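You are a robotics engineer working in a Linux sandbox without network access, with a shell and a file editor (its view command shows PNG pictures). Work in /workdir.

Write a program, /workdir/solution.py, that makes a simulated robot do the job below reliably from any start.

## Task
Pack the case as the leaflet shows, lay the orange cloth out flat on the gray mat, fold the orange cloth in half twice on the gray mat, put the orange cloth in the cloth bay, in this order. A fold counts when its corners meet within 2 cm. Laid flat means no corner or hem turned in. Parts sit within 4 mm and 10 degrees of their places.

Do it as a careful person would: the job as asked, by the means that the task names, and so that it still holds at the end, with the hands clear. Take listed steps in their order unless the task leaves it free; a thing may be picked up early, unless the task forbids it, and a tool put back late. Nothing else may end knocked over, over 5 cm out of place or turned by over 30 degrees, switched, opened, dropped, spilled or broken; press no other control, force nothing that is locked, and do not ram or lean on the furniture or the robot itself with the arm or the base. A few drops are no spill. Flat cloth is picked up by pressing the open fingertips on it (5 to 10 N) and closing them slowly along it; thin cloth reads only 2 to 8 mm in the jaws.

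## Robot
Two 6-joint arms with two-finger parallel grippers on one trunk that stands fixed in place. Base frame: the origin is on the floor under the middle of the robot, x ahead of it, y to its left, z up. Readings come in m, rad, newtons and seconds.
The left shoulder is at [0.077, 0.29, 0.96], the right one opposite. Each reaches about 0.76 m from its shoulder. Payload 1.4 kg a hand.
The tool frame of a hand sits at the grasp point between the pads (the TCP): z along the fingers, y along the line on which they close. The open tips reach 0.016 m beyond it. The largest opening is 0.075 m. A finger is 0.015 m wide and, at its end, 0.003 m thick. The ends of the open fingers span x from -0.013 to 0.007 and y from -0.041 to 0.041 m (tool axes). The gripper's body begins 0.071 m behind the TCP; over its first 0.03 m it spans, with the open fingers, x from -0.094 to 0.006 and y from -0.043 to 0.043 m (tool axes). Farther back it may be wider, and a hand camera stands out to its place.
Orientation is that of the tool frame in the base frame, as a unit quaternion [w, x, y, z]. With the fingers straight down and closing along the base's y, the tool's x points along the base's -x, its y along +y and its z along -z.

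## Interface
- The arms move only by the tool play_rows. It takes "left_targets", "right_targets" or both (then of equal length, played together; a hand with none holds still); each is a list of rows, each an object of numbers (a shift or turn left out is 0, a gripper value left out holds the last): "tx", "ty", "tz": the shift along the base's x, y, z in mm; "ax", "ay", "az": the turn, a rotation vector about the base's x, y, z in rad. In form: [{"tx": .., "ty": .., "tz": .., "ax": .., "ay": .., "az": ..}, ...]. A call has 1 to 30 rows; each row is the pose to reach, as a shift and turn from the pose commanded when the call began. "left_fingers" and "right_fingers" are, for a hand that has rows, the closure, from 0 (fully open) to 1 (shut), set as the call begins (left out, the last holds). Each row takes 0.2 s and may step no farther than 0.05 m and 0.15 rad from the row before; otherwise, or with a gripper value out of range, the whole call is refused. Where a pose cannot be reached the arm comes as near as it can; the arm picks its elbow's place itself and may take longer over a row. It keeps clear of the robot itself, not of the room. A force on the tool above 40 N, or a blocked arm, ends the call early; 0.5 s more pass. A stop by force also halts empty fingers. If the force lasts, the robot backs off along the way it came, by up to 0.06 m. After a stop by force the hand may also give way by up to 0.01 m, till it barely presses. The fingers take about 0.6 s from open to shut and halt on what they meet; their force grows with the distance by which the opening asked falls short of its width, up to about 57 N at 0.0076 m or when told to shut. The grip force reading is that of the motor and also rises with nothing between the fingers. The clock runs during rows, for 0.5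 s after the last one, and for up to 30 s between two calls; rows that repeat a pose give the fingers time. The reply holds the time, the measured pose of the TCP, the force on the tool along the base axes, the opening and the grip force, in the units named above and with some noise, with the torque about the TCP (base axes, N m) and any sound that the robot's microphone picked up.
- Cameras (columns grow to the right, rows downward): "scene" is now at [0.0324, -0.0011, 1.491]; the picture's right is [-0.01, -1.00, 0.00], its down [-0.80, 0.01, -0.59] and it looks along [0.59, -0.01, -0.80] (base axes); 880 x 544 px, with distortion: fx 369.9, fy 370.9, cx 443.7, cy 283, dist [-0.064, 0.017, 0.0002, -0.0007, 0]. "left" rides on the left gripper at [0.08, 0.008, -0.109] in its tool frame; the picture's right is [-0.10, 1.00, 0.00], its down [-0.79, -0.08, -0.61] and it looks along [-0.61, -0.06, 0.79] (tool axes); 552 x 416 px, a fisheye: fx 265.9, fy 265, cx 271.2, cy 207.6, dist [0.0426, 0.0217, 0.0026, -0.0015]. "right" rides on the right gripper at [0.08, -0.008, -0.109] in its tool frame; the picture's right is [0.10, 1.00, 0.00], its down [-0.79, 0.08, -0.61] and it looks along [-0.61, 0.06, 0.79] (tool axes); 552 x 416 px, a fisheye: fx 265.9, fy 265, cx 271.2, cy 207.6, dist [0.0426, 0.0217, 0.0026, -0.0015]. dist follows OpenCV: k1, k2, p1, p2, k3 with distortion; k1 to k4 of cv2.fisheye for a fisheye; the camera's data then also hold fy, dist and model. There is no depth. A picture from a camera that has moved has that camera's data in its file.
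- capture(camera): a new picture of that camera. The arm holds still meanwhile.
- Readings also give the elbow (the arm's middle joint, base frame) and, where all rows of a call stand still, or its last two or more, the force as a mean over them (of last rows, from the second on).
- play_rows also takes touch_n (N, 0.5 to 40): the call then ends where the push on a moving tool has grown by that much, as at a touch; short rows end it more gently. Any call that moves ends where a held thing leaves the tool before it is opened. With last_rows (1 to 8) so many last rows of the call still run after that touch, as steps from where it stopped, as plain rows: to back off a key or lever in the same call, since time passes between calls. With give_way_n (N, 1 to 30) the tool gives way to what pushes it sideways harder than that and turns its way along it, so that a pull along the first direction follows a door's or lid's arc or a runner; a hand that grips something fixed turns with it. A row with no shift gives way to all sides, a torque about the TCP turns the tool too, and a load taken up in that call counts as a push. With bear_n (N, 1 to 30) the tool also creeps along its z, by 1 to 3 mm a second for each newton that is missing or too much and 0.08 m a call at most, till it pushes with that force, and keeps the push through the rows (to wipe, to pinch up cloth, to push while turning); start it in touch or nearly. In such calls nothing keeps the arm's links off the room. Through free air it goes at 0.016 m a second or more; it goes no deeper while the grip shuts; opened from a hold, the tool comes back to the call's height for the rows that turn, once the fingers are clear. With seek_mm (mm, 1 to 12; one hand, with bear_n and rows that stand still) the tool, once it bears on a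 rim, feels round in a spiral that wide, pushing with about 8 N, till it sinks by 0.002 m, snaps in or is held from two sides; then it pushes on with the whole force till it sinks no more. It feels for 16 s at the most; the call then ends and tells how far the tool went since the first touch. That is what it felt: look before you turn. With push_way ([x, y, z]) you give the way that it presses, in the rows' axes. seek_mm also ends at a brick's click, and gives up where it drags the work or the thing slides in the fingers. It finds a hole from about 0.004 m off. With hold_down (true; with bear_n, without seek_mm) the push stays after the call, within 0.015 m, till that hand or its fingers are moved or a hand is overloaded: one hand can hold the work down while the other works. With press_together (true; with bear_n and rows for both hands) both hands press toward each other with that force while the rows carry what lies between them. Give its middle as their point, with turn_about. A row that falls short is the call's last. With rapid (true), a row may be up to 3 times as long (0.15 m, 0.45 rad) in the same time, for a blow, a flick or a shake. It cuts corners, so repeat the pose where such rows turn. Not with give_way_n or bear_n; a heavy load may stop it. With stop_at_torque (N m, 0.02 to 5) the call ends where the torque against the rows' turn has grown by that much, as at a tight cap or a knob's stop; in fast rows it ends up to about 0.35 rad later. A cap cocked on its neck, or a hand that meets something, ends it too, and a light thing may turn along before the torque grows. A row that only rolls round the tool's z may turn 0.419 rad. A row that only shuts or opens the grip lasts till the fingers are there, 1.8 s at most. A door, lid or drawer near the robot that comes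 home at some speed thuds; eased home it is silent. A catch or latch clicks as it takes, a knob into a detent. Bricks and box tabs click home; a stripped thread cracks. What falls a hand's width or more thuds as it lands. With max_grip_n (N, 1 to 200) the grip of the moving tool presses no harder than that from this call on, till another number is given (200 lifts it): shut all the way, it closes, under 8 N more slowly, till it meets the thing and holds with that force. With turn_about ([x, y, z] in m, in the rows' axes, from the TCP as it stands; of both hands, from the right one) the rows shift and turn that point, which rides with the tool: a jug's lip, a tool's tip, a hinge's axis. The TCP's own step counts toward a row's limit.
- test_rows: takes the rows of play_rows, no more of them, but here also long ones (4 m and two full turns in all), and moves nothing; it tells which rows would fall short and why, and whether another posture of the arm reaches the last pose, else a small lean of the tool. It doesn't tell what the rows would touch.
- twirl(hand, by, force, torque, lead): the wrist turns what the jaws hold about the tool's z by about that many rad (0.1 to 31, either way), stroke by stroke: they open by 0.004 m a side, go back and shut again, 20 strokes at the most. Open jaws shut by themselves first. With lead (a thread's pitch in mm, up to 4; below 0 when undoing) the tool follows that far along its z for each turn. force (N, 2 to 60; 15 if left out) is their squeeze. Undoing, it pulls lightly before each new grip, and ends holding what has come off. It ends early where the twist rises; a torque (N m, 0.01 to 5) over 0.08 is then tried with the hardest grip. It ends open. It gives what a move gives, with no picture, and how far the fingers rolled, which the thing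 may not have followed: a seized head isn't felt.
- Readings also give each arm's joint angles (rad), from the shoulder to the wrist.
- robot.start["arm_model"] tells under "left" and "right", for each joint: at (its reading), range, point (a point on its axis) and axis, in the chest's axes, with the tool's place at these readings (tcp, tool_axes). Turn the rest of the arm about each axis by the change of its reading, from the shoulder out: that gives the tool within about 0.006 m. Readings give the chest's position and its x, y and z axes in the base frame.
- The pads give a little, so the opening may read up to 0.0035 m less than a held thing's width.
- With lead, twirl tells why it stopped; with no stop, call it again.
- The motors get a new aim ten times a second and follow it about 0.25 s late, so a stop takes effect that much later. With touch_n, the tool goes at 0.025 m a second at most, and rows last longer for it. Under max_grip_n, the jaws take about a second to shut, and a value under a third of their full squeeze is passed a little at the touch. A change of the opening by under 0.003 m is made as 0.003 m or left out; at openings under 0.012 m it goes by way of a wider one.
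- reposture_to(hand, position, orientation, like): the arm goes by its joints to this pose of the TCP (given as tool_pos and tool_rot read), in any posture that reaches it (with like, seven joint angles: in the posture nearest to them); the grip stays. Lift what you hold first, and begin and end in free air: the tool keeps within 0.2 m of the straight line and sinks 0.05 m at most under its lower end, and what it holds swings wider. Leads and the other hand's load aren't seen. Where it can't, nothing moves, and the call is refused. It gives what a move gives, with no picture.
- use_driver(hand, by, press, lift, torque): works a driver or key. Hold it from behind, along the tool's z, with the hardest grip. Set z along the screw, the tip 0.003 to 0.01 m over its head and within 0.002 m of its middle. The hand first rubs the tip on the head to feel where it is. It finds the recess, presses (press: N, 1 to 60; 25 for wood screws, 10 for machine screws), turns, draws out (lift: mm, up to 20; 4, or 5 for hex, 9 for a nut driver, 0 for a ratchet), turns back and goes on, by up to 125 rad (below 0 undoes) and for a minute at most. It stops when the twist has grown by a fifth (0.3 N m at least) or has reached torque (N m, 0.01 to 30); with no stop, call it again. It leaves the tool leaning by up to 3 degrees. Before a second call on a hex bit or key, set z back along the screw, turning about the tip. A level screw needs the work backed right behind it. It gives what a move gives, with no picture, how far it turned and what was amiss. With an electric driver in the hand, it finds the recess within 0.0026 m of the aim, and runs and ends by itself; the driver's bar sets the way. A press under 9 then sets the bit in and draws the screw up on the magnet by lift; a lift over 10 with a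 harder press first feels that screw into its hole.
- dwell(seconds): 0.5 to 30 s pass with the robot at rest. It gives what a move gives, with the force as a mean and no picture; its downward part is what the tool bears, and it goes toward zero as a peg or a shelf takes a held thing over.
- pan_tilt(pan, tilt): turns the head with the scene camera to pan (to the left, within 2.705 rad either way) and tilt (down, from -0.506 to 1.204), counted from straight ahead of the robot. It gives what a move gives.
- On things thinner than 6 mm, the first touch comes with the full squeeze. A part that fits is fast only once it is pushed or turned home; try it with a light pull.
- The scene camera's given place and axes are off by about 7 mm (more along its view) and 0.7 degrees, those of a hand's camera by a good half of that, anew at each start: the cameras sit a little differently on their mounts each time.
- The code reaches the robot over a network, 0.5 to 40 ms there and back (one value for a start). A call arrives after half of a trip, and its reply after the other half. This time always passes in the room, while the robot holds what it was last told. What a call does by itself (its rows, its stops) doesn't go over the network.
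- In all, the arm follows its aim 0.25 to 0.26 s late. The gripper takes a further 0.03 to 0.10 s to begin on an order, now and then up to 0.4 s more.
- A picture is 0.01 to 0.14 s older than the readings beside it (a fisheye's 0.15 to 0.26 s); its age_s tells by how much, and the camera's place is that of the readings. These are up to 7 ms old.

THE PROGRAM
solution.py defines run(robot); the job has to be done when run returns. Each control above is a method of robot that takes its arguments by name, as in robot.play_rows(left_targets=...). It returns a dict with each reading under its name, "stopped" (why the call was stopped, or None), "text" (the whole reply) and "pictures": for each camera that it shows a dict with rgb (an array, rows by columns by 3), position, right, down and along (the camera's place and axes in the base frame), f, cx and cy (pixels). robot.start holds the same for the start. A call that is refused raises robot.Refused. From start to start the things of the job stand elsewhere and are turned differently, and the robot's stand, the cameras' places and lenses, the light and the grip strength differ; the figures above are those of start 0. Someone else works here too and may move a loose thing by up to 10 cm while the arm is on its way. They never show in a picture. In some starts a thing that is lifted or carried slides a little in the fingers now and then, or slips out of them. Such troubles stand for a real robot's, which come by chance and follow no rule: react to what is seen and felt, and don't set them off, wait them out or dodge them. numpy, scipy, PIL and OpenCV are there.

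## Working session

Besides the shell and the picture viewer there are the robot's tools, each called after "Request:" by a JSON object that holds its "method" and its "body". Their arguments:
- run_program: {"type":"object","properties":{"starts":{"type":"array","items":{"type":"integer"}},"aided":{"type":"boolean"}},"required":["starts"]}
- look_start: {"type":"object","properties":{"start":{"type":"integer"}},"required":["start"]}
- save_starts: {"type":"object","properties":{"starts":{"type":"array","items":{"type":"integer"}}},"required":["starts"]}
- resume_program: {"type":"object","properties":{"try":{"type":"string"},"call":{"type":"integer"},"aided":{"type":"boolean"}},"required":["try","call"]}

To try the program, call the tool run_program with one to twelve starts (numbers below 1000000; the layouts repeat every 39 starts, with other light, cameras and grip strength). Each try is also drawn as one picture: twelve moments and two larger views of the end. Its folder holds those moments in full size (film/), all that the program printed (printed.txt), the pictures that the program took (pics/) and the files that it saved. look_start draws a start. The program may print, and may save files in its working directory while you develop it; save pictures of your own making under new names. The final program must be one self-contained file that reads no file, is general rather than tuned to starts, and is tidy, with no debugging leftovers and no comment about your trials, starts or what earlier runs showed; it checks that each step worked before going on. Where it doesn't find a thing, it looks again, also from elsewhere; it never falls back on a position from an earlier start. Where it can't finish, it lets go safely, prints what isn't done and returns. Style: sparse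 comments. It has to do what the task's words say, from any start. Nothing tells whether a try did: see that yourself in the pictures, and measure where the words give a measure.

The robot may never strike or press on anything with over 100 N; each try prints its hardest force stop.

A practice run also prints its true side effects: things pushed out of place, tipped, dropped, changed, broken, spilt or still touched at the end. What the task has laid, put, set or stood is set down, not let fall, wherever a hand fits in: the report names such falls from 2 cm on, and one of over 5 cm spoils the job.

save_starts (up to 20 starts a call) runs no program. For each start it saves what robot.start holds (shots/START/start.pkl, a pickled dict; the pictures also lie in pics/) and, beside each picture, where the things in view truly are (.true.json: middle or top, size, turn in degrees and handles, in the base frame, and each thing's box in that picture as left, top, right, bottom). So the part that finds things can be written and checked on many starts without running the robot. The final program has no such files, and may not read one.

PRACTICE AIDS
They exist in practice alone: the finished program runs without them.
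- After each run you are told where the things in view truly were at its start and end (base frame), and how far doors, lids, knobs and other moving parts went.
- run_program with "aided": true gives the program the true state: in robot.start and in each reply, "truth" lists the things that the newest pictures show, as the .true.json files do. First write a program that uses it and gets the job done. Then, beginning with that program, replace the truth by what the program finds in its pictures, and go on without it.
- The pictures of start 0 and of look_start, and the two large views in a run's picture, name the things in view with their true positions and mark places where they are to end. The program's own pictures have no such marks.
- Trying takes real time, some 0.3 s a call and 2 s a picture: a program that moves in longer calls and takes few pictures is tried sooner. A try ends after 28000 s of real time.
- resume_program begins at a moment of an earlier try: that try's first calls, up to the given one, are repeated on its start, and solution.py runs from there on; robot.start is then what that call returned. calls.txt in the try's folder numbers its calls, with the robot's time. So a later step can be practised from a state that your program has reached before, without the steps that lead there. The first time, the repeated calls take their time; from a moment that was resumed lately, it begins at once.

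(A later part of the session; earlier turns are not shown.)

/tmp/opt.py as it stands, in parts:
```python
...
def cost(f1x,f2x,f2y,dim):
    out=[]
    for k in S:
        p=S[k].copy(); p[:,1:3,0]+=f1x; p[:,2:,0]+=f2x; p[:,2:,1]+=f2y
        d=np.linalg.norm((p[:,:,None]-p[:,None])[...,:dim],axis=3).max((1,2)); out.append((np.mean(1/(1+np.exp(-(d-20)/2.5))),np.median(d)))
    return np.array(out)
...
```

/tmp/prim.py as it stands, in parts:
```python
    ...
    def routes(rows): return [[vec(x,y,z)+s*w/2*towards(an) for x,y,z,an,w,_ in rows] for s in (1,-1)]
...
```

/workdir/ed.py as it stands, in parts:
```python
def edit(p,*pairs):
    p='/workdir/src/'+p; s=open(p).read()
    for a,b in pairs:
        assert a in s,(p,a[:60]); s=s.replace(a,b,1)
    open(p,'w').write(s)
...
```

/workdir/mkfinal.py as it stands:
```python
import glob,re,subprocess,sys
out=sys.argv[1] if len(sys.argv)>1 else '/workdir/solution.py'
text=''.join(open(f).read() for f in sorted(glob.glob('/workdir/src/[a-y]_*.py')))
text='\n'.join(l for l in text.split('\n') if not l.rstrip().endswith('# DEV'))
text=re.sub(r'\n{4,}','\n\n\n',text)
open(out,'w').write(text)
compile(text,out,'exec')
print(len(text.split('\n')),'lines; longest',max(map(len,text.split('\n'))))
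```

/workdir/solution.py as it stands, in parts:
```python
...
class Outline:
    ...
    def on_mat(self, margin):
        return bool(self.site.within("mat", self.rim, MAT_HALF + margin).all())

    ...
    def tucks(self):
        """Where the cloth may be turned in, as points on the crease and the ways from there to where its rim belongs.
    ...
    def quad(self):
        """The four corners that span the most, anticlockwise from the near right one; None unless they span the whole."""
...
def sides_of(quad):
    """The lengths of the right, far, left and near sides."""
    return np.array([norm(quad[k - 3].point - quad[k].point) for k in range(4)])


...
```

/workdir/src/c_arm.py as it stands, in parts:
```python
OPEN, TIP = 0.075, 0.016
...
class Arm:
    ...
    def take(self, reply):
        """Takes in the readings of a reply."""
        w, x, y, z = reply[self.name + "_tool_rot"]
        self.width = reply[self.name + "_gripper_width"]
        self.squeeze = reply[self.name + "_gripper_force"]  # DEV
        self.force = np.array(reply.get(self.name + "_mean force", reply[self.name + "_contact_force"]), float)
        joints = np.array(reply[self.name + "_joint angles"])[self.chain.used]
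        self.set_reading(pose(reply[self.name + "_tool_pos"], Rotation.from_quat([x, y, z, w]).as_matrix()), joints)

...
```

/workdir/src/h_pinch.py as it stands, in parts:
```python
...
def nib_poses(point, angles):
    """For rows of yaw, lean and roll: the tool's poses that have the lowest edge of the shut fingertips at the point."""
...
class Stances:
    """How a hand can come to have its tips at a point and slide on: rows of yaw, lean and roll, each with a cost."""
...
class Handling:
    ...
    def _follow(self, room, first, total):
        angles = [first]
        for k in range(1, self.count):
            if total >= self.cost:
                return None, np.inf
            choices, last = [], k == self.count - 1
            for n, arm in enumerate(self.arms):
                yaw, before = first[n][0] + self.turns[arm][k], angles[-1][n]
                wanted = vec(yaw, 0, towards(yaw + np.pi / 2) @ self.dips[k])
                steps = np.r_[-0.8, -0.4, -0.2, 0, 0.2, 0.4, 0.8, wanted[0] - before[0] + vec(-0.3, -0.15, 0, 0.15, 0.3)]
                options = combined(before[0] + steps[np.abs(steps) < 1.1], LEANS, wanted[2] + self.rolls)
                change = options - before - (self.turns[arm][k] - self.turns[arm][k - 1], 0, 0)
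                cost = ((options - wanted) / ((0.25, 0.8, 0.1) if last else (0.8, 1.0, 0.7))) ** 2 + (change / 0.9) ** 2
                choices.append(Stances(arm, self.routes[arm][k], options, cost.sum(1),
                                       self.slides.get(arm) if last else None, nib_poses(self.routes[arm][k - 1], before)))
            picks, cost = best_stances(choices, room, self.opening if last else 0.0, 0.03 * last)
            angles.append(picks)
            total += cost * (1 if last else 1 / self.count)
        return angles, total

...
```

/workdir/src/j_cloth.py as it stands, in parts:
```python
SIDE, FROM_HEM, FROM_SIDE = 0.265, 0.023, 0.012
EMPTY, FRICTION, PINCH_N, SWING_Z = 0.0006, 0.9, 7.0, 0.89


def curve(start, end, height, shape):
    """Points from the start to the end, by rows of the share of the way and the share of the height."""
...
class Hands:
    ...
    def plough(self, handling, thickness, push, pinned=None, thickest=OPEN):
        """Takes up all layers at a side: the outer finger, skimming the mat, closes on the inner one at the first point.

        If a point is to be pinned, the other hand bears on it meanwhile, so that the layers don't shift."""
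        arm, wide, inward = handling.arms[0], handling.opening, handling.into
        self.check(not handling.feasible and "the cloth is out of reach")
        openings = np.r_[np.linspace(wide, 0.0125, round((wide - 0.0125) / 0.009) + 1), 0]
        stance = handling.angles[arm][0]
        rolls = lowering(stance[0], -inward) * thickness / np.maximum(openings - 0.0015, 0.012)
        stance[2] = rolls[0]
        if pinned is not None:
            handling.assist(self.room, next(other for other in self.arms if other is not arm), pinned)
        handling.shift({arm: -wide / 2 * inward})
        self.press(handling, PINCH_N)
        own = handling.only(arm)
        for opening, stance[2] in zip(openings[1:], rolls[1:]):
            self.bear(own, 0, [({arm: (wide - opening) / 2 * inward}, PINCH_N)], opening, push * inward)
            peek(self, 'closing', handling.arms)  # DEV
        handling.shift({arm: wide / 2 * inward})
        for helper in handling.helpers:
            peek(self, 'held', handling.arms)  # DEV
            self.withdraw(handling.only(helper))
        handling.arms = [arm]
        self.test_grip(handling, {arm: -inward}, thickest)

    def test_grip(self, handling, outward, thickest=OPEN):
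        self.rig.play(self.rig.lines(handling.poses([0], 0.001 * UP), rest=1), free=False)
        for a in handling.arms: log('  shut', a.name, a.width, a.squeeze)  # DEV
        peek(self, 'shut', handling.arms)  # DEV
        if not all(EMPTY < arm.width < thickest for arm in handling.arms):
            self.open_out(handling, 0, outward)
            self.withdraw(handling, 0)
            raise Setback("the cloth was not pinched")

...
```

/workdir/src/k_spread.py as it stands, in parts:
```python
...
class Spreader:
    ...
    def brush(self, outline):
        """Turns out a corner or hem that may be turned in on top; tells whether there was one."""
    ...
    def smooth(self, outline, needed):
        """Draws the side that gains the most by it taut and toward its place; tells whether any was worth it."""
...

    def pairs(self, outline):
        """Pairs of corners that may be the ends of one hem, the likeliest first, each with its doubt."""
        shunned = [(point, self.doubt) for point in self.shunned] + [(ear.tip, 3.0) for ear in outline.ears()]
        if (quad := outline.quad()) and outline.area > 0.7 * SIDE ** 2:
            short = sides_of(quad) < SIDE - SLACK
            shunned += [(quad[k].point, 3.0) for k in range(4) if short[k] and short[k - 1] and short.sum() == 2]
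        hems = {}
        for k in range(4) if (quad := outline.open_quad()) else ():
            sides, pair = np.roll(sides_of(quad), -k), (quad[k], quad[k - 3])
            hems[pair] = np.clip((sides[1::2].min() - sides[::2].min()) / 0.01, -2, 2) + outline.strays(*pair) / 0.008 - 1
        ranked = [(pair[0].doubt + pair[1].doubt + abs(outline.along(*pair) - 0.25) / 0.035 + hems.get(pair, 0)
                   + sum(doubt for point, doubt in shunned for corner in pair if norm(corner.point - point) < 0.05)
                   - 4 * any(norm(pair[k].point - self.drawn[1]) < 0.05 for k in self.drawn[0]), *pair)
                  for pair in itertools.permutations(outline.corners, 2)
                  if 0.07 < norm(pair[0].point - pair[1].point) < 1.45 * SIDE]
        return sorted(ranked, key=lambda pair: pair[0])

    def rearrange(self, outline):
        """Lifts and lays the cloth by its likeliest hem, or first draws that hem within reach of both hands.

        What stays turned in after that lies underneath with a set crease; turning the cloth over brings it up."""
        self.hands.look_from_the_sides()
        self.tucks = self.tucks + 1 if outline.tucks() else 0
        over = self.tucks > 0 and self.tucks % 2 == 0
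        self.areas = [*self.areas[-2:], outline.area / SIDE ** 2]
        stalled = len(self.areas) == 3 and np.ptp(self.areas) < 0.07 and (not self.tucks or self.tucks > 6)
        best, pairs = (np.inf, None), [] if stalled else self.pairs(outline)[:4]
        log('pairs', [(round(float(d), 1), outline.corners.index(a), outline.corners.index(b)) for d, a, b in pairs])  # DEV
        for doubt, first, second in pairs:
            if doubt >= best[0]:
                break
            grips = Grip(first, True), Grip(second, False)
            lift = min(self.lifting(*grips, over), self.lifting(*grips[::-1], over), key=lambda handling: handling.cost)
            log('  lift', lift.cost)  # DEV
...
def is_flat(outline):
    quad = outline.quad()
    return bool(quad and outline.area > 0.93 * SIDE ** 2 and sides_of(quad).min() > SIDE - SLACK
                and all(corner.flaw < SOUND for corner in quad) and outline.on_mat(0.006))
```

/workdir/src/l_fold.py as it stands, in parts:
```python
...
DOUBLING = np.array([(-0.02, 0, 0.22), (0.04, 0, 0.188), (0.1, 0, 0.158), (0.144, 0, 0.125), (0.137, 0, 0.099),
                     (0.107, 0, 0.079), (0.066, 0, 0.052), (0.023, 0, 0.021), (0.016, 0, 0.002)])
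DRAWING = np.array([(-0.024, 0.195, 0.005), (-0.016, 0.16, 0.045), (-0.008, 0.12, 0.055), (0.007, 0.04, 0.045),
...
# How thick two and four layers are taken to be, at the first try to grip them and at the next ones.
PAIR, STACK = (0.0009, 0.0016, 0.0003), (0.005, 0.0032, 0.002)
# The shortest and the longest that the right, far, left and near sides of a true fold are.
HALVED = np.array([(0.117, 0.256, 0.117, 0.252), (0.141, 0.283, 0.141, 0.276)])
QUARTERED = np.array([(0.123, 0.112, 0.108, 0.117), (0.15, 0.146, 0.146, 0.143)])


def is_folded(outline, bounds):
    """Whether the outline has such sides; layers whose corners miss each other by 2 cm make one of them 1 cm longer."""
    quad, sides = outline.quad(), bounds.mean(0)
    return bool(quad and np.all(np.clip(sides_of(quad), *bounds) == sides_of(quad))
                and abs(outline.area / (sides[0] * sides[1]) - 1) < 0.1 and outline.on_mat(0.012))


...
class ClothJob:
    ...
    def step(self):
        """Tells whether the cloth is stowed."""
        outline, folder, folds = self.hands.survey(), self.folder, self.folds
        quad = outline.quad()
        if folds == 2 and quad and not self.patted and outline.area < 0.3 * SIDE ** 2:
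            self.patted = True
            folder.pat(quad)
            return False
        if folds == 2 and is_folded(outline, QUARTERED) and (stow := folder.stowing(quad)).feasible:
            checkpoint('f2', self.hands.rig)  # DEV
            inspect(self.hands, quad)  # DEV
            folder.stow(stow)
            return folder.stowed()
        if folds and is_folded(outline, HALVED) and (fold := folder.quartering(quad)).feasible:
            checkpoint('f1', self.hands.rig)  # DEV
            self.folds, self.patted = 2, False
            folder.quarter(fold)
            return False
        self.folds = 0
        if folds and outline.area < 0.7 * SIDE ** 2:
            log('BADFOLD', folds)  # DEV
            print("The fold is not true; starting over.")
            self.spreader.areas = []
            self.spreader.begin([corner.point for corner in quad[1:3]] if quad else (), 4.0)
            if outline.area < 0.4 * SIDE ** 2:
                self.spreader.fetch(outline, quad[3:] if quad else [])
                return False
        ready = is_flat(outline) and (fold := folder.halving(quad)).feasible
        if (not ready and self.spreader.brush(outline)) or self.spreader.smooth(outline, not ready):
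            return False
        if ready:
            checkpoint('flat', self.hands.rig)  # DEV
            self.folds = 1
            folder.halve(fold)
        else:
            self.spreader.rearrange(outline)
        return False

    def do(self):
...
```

View /workdir/v/b.png

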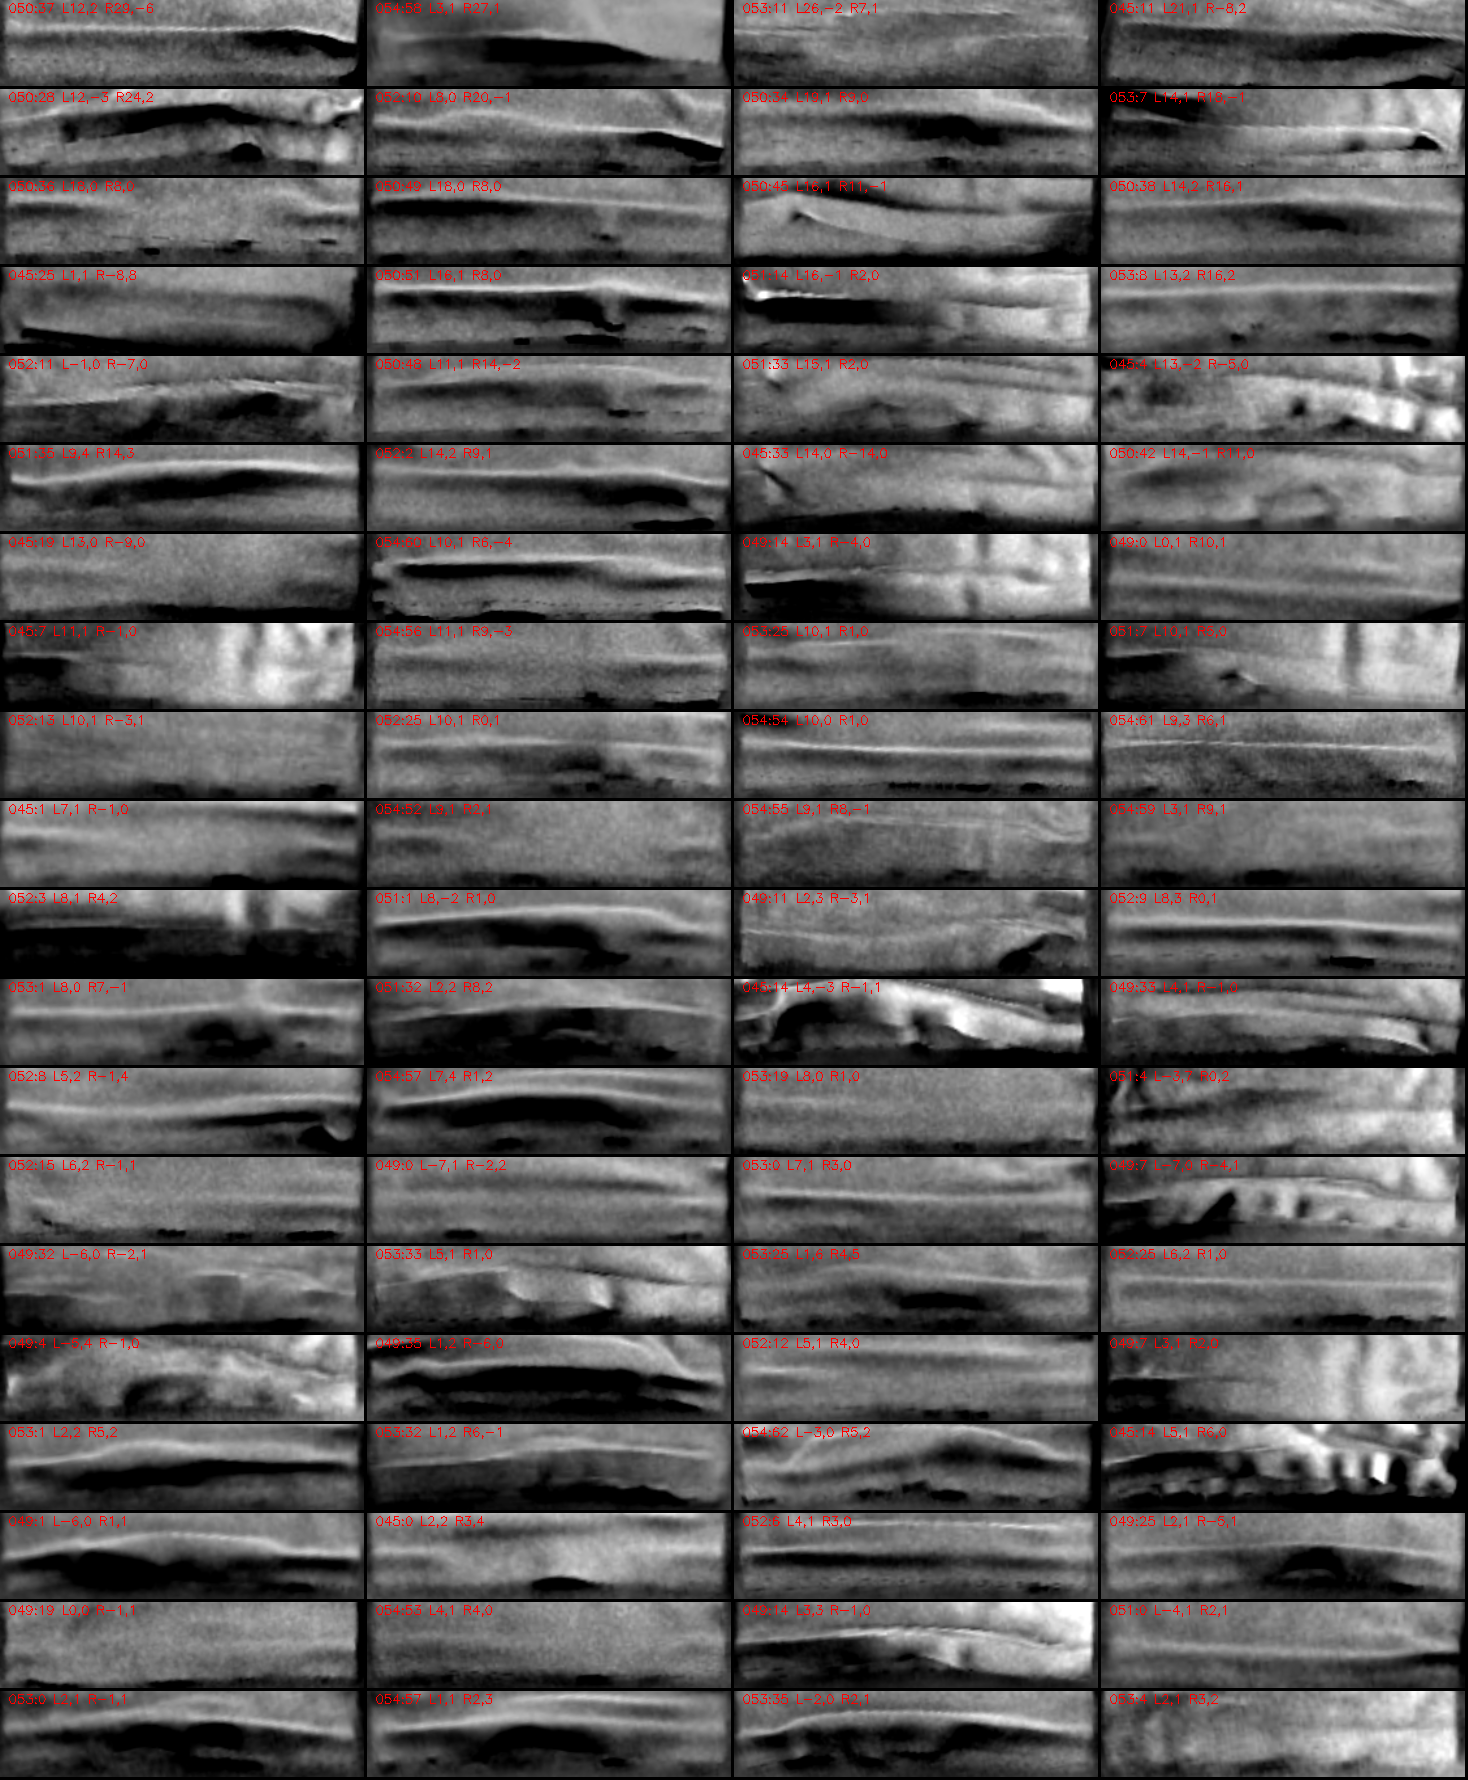

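```bash
cd /workdir; grep -B3 "BADFOLD" runs/054_start57/log.txt | cut -c1-220; grep -l "395 631s" runs/054*/log.txt; grep -B8 -A6 "395 631s.*STOP" runs/054*/log.txt -h | cut -c1-220; grep -l "346 542s" runs/054*/log.txt; grep -B8 -A8 "346 542s.*SHORT" runs/054*/log.txt -h | cut -c1-220; grep -B12 "SETBACK the cloth was not pinched" runs/054_start6[02]/log.txt -h | grep "shut\|DO\|press \|SETB" | cut -c1-200; grep wall runs/054*/log.txt | cut -d' ' -f1,2,4 | tr '\n' ' '; grep -h "checkpoint packed" runs/054*/log.txt | cut -d']' -f1 | tr '\n' ' '; nproc
```

```text
[445 718s]  TRUE open 0.4700 top 0.7620 corners [[-95, 107, 5], [-102, 106, 1], [-108, -156, 1], [-107, -153, 3]]
[445 718s]  MEET [3.7 8.1]
[445 718s] area 0.476 2(-107,-156 a85 f0.4) x(20,-160 a88 f0.3) x(14,107 a102 f0.9) 1(-100,109 a83 f1.1) [127 268 115 265]
[445 718s] BADFOLD 1
runs/054_start57/log.txt
[388 617s]  TRUE open 0.9300 top 0.7520 corners [[-144, 82, 3], [104, 76, 1], [113, -188, 1], [-145, -181, 1]]
[388 617s] area 0.927 3(-144,-179 a95 f0.4) 2(111,-187 a90 f0.4) 1(102,74 a98 f0.6) 0(-142,81 a87 f0.3) [256 261 245 261]
[388 617s] BRUSH [-0.1428  0.0713] [-0.0194 -0.0045 -0.    ] 0.4722 1
[388 617s] press [('left', [-109, 78], [1.4, -0.3, 0.0], [1.4, -0.3, 0.0]), ('right', [34, 38], [0.86, 0.45, 0.0], [0.86, 0.45, 0.0])] cost 0.4722
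[388 617s]    passing [0.0527 0.0533 0.0527]
[392 626s]   change 0.0107
[394 629s]   pressed left miss [-2.3  0.2  1. ] F [-1.5  0.7  9.7]
[394 629s]   pressed right miss [0.2 1.6 0.5] F [-1.8 -3.4  5.3]
[395 631s]   STOP stopped in row 6 (left hand): the force on the tool passed its limit at 40 N (the readings are from after the stop); the commanded pose is now the measured one
[395 631s]   slid left [-17.  -6.   2.] [-52. -12.  -0.] [-1.1 -0.7  0.2]
[395 631s]   slid right [2. 3. 2.] [0. 0. 0.] [1.6 2.5 0.2]
[396 634s]    passing [0.1067 0.0754 0.1053]
[399 641s]  TRUE open 0.9300 top 0.7510 corners [[-153, 77, 5], [100, 78, 1], [111, -185, 1], [-145, -182, 1]]
[399 641s] area 0.924 3(-144,-181 a91 f0.5) 2(109,-184 a93 f0.7) 1(98,75 a99 f0.7) 0(-151,76 a86 f0.5) [253 260 250 257]
[399 641s] gains [7, 11, 12, 22] [[-3, 2], [7, 9], [14, 14], [0, 9]]
runs/054_start58/log.txt
[338 529s] area 0.751 2(-107,-218 a111 f1.7) x(6,-222 a132 f2.5) x(90,-138 a154 f5.7) 0(104,31 a75 f1.7) 1(-117,39 a96 f0.8) 
[340 529s] parallax [25, 25, 4, 14, 1]
[340 529s] pairs [(5.7, 3, 4), (9.4, 4, 0), (10.6, 4, 1), (11.4, 1, 3)]
[340 529s]   lift 2.6125
[340 529s] DO lay 5.9774 
[340 529s] press [('left', [92, 8], [0.01, 0.45, 0.0], [1.57, -0.15, 0.0]), ('right', [-108, 15], [-0.23, 0.6, 0.0], [1.47, 0.15, 0.0])] cost 2.6125
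[340 529s]    passing [0.0421 0.0421 0.0421]
[344 538s]   change 0.0245
[346 542s]   SHORT right hand out of reach, approached as far as the arm can: row 2 (row 2: the arm would meet the robot's body; short by 0.023 m and 0.07 rad)
[346 542s]   pressed left miss [ 0.  -0.7  0.4] F [-2.6  1.3  6.6]
[346 542s]   pressed right miss [0.2 0.3 1.9] F [2.  5.6 2.9]
[347 543s]   SHORT right hand out of reach, approached as far as the arm can: row 1 (row 1: the arm would meet the robot's body; short by 0.041 m and 0.122 rad)
[348 544s]   shut left 0.0027 10.3000
[348 544s]   shut right 0.0021 7.2000
[349 544s] shut TRUE open 0.7300 top 0.7630 corners [[110, 16, 7], [-121, 32, 1], [-127, -207, 16], [17, -116, 5]]
[352 551s]   carried left 0.0024 8.4000 miss [-0.3 -1.7 -5.3] F [5.6 0.1 0.9]
[352 551s]   carried right 0.0021 6.8000 miss [-0.6  0.6 -2.6] F [-1.1  0.  -0.6]
[384 612s] DO lay -2.3114 
[384 612s] press [('left', [41, 26], [-1.59, 0.15, 0.0], [-1.57, 0.15, 0.0]), ('right', [29, -166], [-1.57, -0.3, 0.0], [-1.47, -0.15, 0.0])] cost 0.7143
[392 630s]   shut left 0.0022 7.3000
[392 630s]   shut right 0.0000 38.6000
[393 630s] shut TRUE open 0.7400 top 0.7850 corners [[-198, -126, 4], [-160, 19, 1], [52, 40, 0], [52, -183, 1]]
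[400 643s] SETBACK the cloth was not pinched
[580 962s] press [('left', [-47, -123], [-0.07, 0.0, -0.02], [-0.07, 0.0, 0.7])] cost 0.0197
[591 983s]   shut left 0.0072 18.1000
[592 983s] shut TRUE open 0.4600 top 0.7610 corners [[-102, -131, 11], [-99, 123, 5], [-89, 131, 5], [-94, -132, 6]]
[592 983s] shut MEET [ 9.5 12.8]
[598 993s] SETBACK the cloth was not pinched
[224 356s] DO lay 0.1398 
[224 356s] press [('left', [2, -60], [-1.73, 0.72, 0.0], [-1.57, 0.72, 0.0]), ('right', [23, -163], [2.23, 0.72, 0.0], [1.37, 0.3, 0.0])] cost 3.9825
[232 373s]   shut left 0.0000 0.6000
[232 373s]   shut right 0.0021 11.6000
[233 373s] shut TRUE open 0.2700 top 0.7810 corners [[54, 82, 6], [45, 23, 0], [23, -180, 1], [-29, -42, 1]]
[240 383s] SETBACK the cloth was not pinched
runs/054_start52/log.txt:[471 711s] 2080.8796 runs/054_start53/log.txt:[456 741s] 2092.2879 runs/054_start54/log.txt:[420 669s] 1861.9377 runs/054_start55/log.txt:[508 784s] 2304.3121 runs/054_start56/log.txt:[394 624s] 1966.2817 runs/054_start57/log.txt:[590 962s] 2692.6386 runs/054_start58/log.txt:[544 900s] 2871.5838 runs/054_start59/log.txt:[643 1010s] 3075.0145 runs/054_start60/log.txt:[662 1106s] 3165.3245 runs/054_start61/log.txt:[439 728s] 2144.7730 runs/054_start62/log.txt:[405 682s] 1974.9380 runs/054_start63/log.txt:[671 1114s] 3384.3496 [313 430s [285 436s [250 355s [337 468s [223 327s [227 321s [215 316s [409 599s [322 470s [226 334s [203 300s [252 358s 2
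```

```bash
cd /workdir; cp -r src src_054; cat > e_tmp.py <<'EOF'
from ed import *
edit('c_arm.py',('self.squeeze = reply[self.name + "_gripper_force"]  # DEV','self.squeeze = reply[self.name + "_gripper_force"]'))
edit('h_pinch.py',("""                choices.append(Stances(arm, self.routes[arm][k], options, cost.sum(1),
                                       self.slides.get(arm) if last else None, nib_poses(self.routes[arm][k - 1], before)))
""","""                slide, coming = self.slides.get(arm) if last else None, nib_poses(self.routes[arm][k - 1], before)
                choices.append(Stances(arm, self.routes[arm][k], options, cost.sum(1), slide, coming))
"""))
edit('j_cloth.py',
("EMPTY, FRICTION, PINCH_N, SWING_Z = 0.0006, 0.9, 7.0, 0.89\n","EMPTY, FRICTION, PINCH_N, SWING_Z = 0.0006, 0.9, 7.0, 0.89\n# The most that a ridge of one layer reads in the jaws, squeezed hard and lightly.\nSINGLE = (0.00185, 0.00215)\n"),
("        self.test_grip(handling, {arm: -inward}, thickest)\n","        self.test_grip(handling, {arm: -inward}, SINGLE, thickest)\n"),
("    def test_grip(self, handling, outward, thickest=OPEN):","    def test_grip(self, handling, outward, thinnest=(EMPTY, EMPTY), thickest=OPEN):"),
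("all(EMPTY < arm.width < thickest for","all(thinnest[bool(arm.squeeze < 35)] < arm.width < thickest for"),
)
edit('k_spread.py',
("""        self.tucks = self.tucks + 1 if outline.tucks() else 0
        over = self.tucks > 0 and self.tucks % 2 == 0
""","""        tucked = bool(outline.tucks())
        self.tucks += tucked
        over = tucked and self.tucks % 2 == 0
"""),
("(not self.tucks or self.tucks > 6)","(not tucked or self.tucks > 6)"),
("""    def pairs(self, outline):""","""    def touch_up(self, outline, needed):
        \"\"\"Brushes or smooths the cloth where it lies; tells whether there was anything to do.\"\"\"
        return ((needed and not self.pulls and self.brush(outline)) or self.smooth(outline, needed)
                or (needed and self.brush(outline)))

    def pairs(self, outline):"""))
edit('l_fold.py',
("(0.023, 0, 0.021), (0.016, 0, 0.002)])","(0.017, 0, 0.02), (0.013, 0, 0.002)])"),
("(0.005, 0.0032, 0.002)","(0.005, 0.0045, 0.0032, 0.002)"),
("HALVED = np.array([(0.117, 0.256, 0.117, 0.252)","HALVED = np.array([(0.11, 0.256, 0.11, 0.252)"),
("QUARTERED = np.array([(0.123, 0.112, 0.108, 0.117)","QUARTERED = np.array([(0.121, 0.112, 0.108, 0.1215)"),
("""        if (not ready and self.spreader.brush(outline)) or self.spreader.smooth(outline, not ready):
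""","""        if self.spreader.touch_up(outline, not ready):
"""),
("""            self.spreader.areas = []
""","""            self.spreader.areas, self.spreader.tucks = [], 0
"""),
("""    quad, sides = outline.quad(), bounds.mean(0)
    return bool(quad and np.all(np.clip(sides_of(quad), *bounds) == sides_of(quad))
                and abs(outline.area / (sides[0] * sides[1]) - 1) < 0.1 and outline.on_mat(0.012))
""","""    quad = outline.quad()
    return bool(quad and np.all(np.clip(sides_of(quad), *bounds) == sides_of(quad))
                and abs(outline.area / SIDE ** 2 / share - 1) < 0.11 and outline.on_mat(0.012))
"""),
("def is_folded(outline, bounds):","def is_folded(outline, bounds, share):"),
("is_folded(outline, QUARTERED)","is_folded(outline, QUARTERED, 0.25)"),
("is_folded(outline, HALVED)","is_folded(outline, HALVED, 0.49)"),
)
EOF
python3 e_tmp.py; python3 mkfinal.py; awk 'length>122' solution.py; grep -n "log(\|peek(\|true_cloth\|checkpoint\|DEV\|_now\|T0\b" solution.py | head
cat > /tmp/names.py <<'EOF'
import ast,builtins,sys,re
src=open('/workdir/solution.py').read(); t=ast.parse(src)
defined=set(dir(builtins))
for n in ast.walk(t):
    if isinstance(n,(ast.FunctionDef,ast.ClassDef)): defined.add(n.name)
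    elif isinstance(n,ast.Name) and isinstance(n.ctx,ast.Store): defined.add(n.id)
    elif isinstance(n,ast.arg): defined.add(n.arg)
    elif isinstance(n,ast.alias): defined.add(n.asname or n.name)
    elif isinstance(n,ast.ExceptHandler) and n.name: defined.add(n.name)
print('undefined',{n.id for n in ast.walk(t) if isinstance(n,ast.Name) and n.id not in defined})
words=re.findall(r'\w+',src)
from collections import Counter
c=Counter(words)
print('used once',[n.name for n in ast.walk(t) if isinstance(n,(ast.FunctionDef,ast.ClassDef)) and c[n.name]==1],[n.id for n in ast.walk(t) if isinstance(n,ast.Name) and isinstance(n.ctx,ast.Store) and c[n.id]==1])
st={n.attr for n in ast.walk(t) if isinstance(n,ast.Attribute) and isinstance(n.ctx,ast.Store)}; ld={n.attr for n in ast.walk(t) if isinstance(n,ast.Attribute) and isinstance(n.ctx,ast.Load)}
print('attr never read',st-ld)
meth={n.name for n in ast.walk(t) if isinstance(n,ast.FunctionDef)}
print('attr never set',sorted(ld-st-meth))
EOF
python3 /tmp/names.py; grep -n "^\s*#" solution.py
```

```text
2887 lines; longest 122
335:    image = np.dstack([np.log(image[..., 0]), image[..., 1:]])
1047:                light = np.log(sample(view.tones(0.8), pixels)[..., 0])[:, view.sees(pixels).all(0)]
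1097:        log = np.log(cv2.GaussianBlur(view.rgb.astype(np.float32), (0, 0), 0.8) + 8)
1120:    return np.clip(np.log(ratio) / 3, -1, 1 - 0.85 * shade[..., 4])
undefined set()
used once [] []
attr never read {'force'}
attr never set ['BORDER_REPLICATE', 'CHAIN_APPROX_NONE', 'DOUBT', 'GaussianBlur', 'INTER_LINEAR', 'MORPH_CLOSE', 'MORPH_OPEN', 'RETR_EXTERNAL', 'ROW_KEYS', 'Refused', 'Rodrigues', 'Sobel', 'abs', 'all', 'any', 'append', 'arange', 'arccos', 'arcsin', 'arctan2', 'argmax', 'argmin', 'argsort', 'argwhere', 'array', 'as_matrix', 'as_rotvec', 'asarray', 'ascontiguousarray', 'astype', 'block', 'boxPoints', 'broadcast_arrays', 'c_', 'capture', 'ceil', 'cholesky', 'clip', 'column_stack', 'combinations', 'concatenate', 'contourArea', 'convexHull', 'copy', 'cos', 'cross', 'cumsum', 'cycle', 'default_rng', 'diag', 'diff', 'dilate', 'distance_transform_edt', 'dstack', 'einsum', 'exp', 'fillConvexPoly', 'findContours', 'flatnonzero', 'float32', 'from_euler', 'from_matrix', 'from_quat', 'from_rotvec', 'fromkeys', 'full', 'full_like', 'gaussian_filter1d', 'geomspace', 'get', 'groove', 'half', 'hstack', 'hypot', 'inf', 'int32', 'integers', 'interp', 'inv', 'isfinite', 'islice', 'items', 'join', 'kron', 'linalg', 'linspace', 'log', 'lstsq', 'max', 'maximum', 'maximum_filter1d', 'mean', 'median', 'meshgrid', 'mgrid', 'min', 'minAreaRect', 'minimum', 'minimum_filter', 'morphologyEx', 'moveaxis', 'ogrid', 'ones', 'ones_like', 'outer', 'pan_tilt', 'permutations', 'pi', 'play_rows', 'polylines', 'product', 'ptp', 'r_', 'random', 'remap', 'repeat', 'reshape', 'resize', 'round', 'search', 'select', 'sign', 'sin', 'sort', 'spins', 'sqrt', 'standard_normal', 'start', 'sum', 'suppress', 'svd', 'tanh', 'tensordot', 'test_rows', 'tile', 'transpose', 'uint8', 'uniform', 'unique', 'unravel_index',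 'values', 'vstack', 'where', 'zeros']
252:# An edge is a row of: point, tangent, outward way, change of tones going outward (zero: any), facing.
253:# It shows where the eye is on its outward side (facing 1), on its inward side (-1) or always (0).
429:# The fixtures, each about its own middle, at their heights over the floor.
521:# A finger's outline: (tool x, distance outward from its inner face, tool z).
550:    # Spreads of the joints' zeros, sag and play; the base, the links and the tool; a passing local error.
1070:# Colours of faces that look up, in white light: log brightness, log red/green, log blue/green; spreads of the last two.
1239:# A finger along tool z, from its root to its tip: z, how far it spans toward -x, its thickness.
1396:# The leaflet's steps: part, its place in the case, its turn there, the height at which it starts to go in.
1407:# Where to aim beside a part's place, try after try, in mm along the tool's x and y.
1467:    # Finding the parts
1524:    # Moving
1811:# The hand as balls (tool x, y, z, radius), and the arm's as shares of its links (link, share, radius).
2166:# The most that a ridge of one layer reads in the jaws, squeezed hard and lightly.
2654:# How thick two and four layers are taken to be, at the first try to grip them and at the next ones.
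2656:# The shortest and the longest that the right, far, left and near sides of a true fold are.
```

```bash
cd /workdir && grep -n "force" src/c_arm.py | head -30 && grep -n "\.force\b" src/*.py | head -20 && cat mkfinal.py
```

```text
62:        self.squeeze = reply[self.name + "_gripper_force"]
63:        self.force = np.array(reply.get(self.name + "_mean force", reply[self.name + "_contact_force"]), float)
src/c_arm.py:63:        self.force = np.array(reply.get(self.name + "_mean force", reply[self.name + "_contact_force"]), float)
src/g_pack.py:316:        log('pushed', gap(arm.T, self.tool_for(part, goal, part.mouth - 0.007)) * 1000, arm.force)  # DEV
src/g_pack.py:334:            log('down', height * 1000, ((arm.T @ self.held)[2, 3] - goal[2, 3]) * 1000, arm.force)  # DEV
src/j_cloth.py:124:        for a, poses in routes.items(): log('  slid', a.name, (gap(poses[0], a.T)[:3] * 1000).round(), (gap(poses[0], poses[-1])[:3] * 1000).round(), a.force)  # DEV
src/j_cloth.py:151:        for a in handling.arms: log('  pressed', a.name, 'miss', (gap(handling.pose(a, 0), a.T) * 1000).round(1)[:3], 'F', a.force)  # DEV
src/j_cloth.py:200:            for a in handling.arms: log('  carried', a.name, a.width, a.squeeze, 'miss', (gap(handling.pose(a, last), a.T) * 1000).round(1)[:3], 'F', a.force)  # DEV
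import glob,re,subprocess,sys
out=sys.argv[1] if len(sys.argv)>1 else '/workdir/solution.py'
text=''.join(open(f).read() for f in sorted(glob.glob('/workdir/src/[a-y]_*.py')))
text='\n'.join(l for l in text.split('\n') if not l.rstrip().endswith('# DEV'))
text=re.sub(r'\n{4,}','\n\n\n',text)
open(out,'w').write(text)
compile(text,out,'exec')
print(len(text.split('\n')),'lines; longest',max(map(len,text.split('\n'))))
```

```bash
cd /workdir && sed -i '63s/$/  # DEV/' src/c_arm.py && sed -n 55,68p src/c_arm.py && python3 mkfinal.py && python3 /tmp/names.py && grep -n "truth\|DEV\|open(\|log(" solution.py | head; cp solution.py sol_055.py; rm -rf src_055; cp -r src src_055
```

```text
        self.set_reading(self.chain.forward(view.q)[0], view.q)
        self.heading, self.width = view.heading, view.opening

    def take(self, reply):
        """Takes in the readings of a reply."""
        w, x, y, z = reply[self.name + "_tool_rot"]
        self.width = reply[self.name + "_gripper_width"]
        self.squeeze = reply[self.name + "_gripper_force"]
        self.force = np.array(reply.get(self.name + "_mean force", reply[self.name + "_contact_force"]), float)  # DEV
        joints = np.array(reply[self.name + "_joint angles"])[self.chain.used]
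        self.set_reading(pose(reply[self.name + "_tool_pos"], Rotation.from_quat([x, y, z, w]).as_matrix()), joints)

    def set_reading(self, T, near):
        q = self.chain.solve(T, near)[0]
2886 lines; longest 122
undefined set()
used once [] []
attr never read set()
attr never set ['BORDER_REPLICATE', 'CHAIN_APPROX_NONE', 'DOUBT', 'GaussianBlur', 'INTER_LINEAR', 'MORPH_CLOSE', 'MORPH_OPEN', 'RETR_EXTERNAL', 'ROW_KEYS', 'Refused', 'Rodrigues', 'Sobel', 'abs', 'all', 'any', 'append', 'arange', 'arccos', 'arcsin', 'arctan2', 'argmax', 'argmin', 'argsort', 'argwhere', 'array', 'as_matrix', 'as_rotvec', 'asarray', 'ascontiguousarray', 'astype', 'block', 'boxPoints', 'broadcast_arrays', 'c_', 'capture', 'ceil', 'cholesky', 'clip', 'column_stack', 'combinations', 'concatenate', 'contourArea', 'convexHull', 'copy', 'cos', 'cross', 'cumsum', 'cycle', 'default_rng', 'diag', 'diff', 'dilate', 'distance_transform_edt', 'dstack', 'einsum', 'exp', 'fillConvexPoly', 'findContours', 'flatnonzero', 'float32', 'from_euler', 'from_matrix', 'from_quat', 'from_rotvec', 'fromkeys', 'full', 'full_like', 'gaussian_filter1d', 'geomspace', 'get', 'groove', 'half', 'hstack', 'hypot', 'inf', 'int32', 'integers', 'interp', 'inv', 'isfinite', 'islice', 'items', 'join', 'kron', 'linalg', 'linspace', 'log', 'lstsq', 'max', 'maximum', 'maximum_filter1d', 'mean', 'median', 'meshgrid', 'mgrid', 'min', 'minAreaRect', 'minimum', 'minimum_filter', 'morphologyEx', 'moveaxis', 'ogrid', 'ones', 'ones_like', 'outer', 'pan_tilt', 'permutations', 'pi', 'play_rows', 'polylines', 'product', 'ptp', 'r_', 'random', 'remap', 'repeat', 'reshape', 'resize', 'round', 'search', 'select', 'sign', 'sin', 'sort', 'spins', 'sqrt', 'standard_normal', 'start', 'sum', 'suppress', 'svd', 'tanh', 'tensordot', 'test_rows', 'tile',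 'transpose', 'uint8', 'uniform', 'unique', 'unravel_index', 'values', 'vstack', 'where', 'zeros']
335:    image = np.dstack([np.log(image[..., 0]), image[..., 1:]])
1046:                light = np.log(sample(view.tones(0.8), pixels)[..., 0])[:, view.sees(pixels).all(0)]
1096:        log = np.log(cv2.GaussianBlur(view.rgb.astype(np.float32), (0, 0), 0.8) + 8)
1119:    return np.clip(np.log(ratio) / 3, -1, 1 - 0.85 * shade[..., 4])
```

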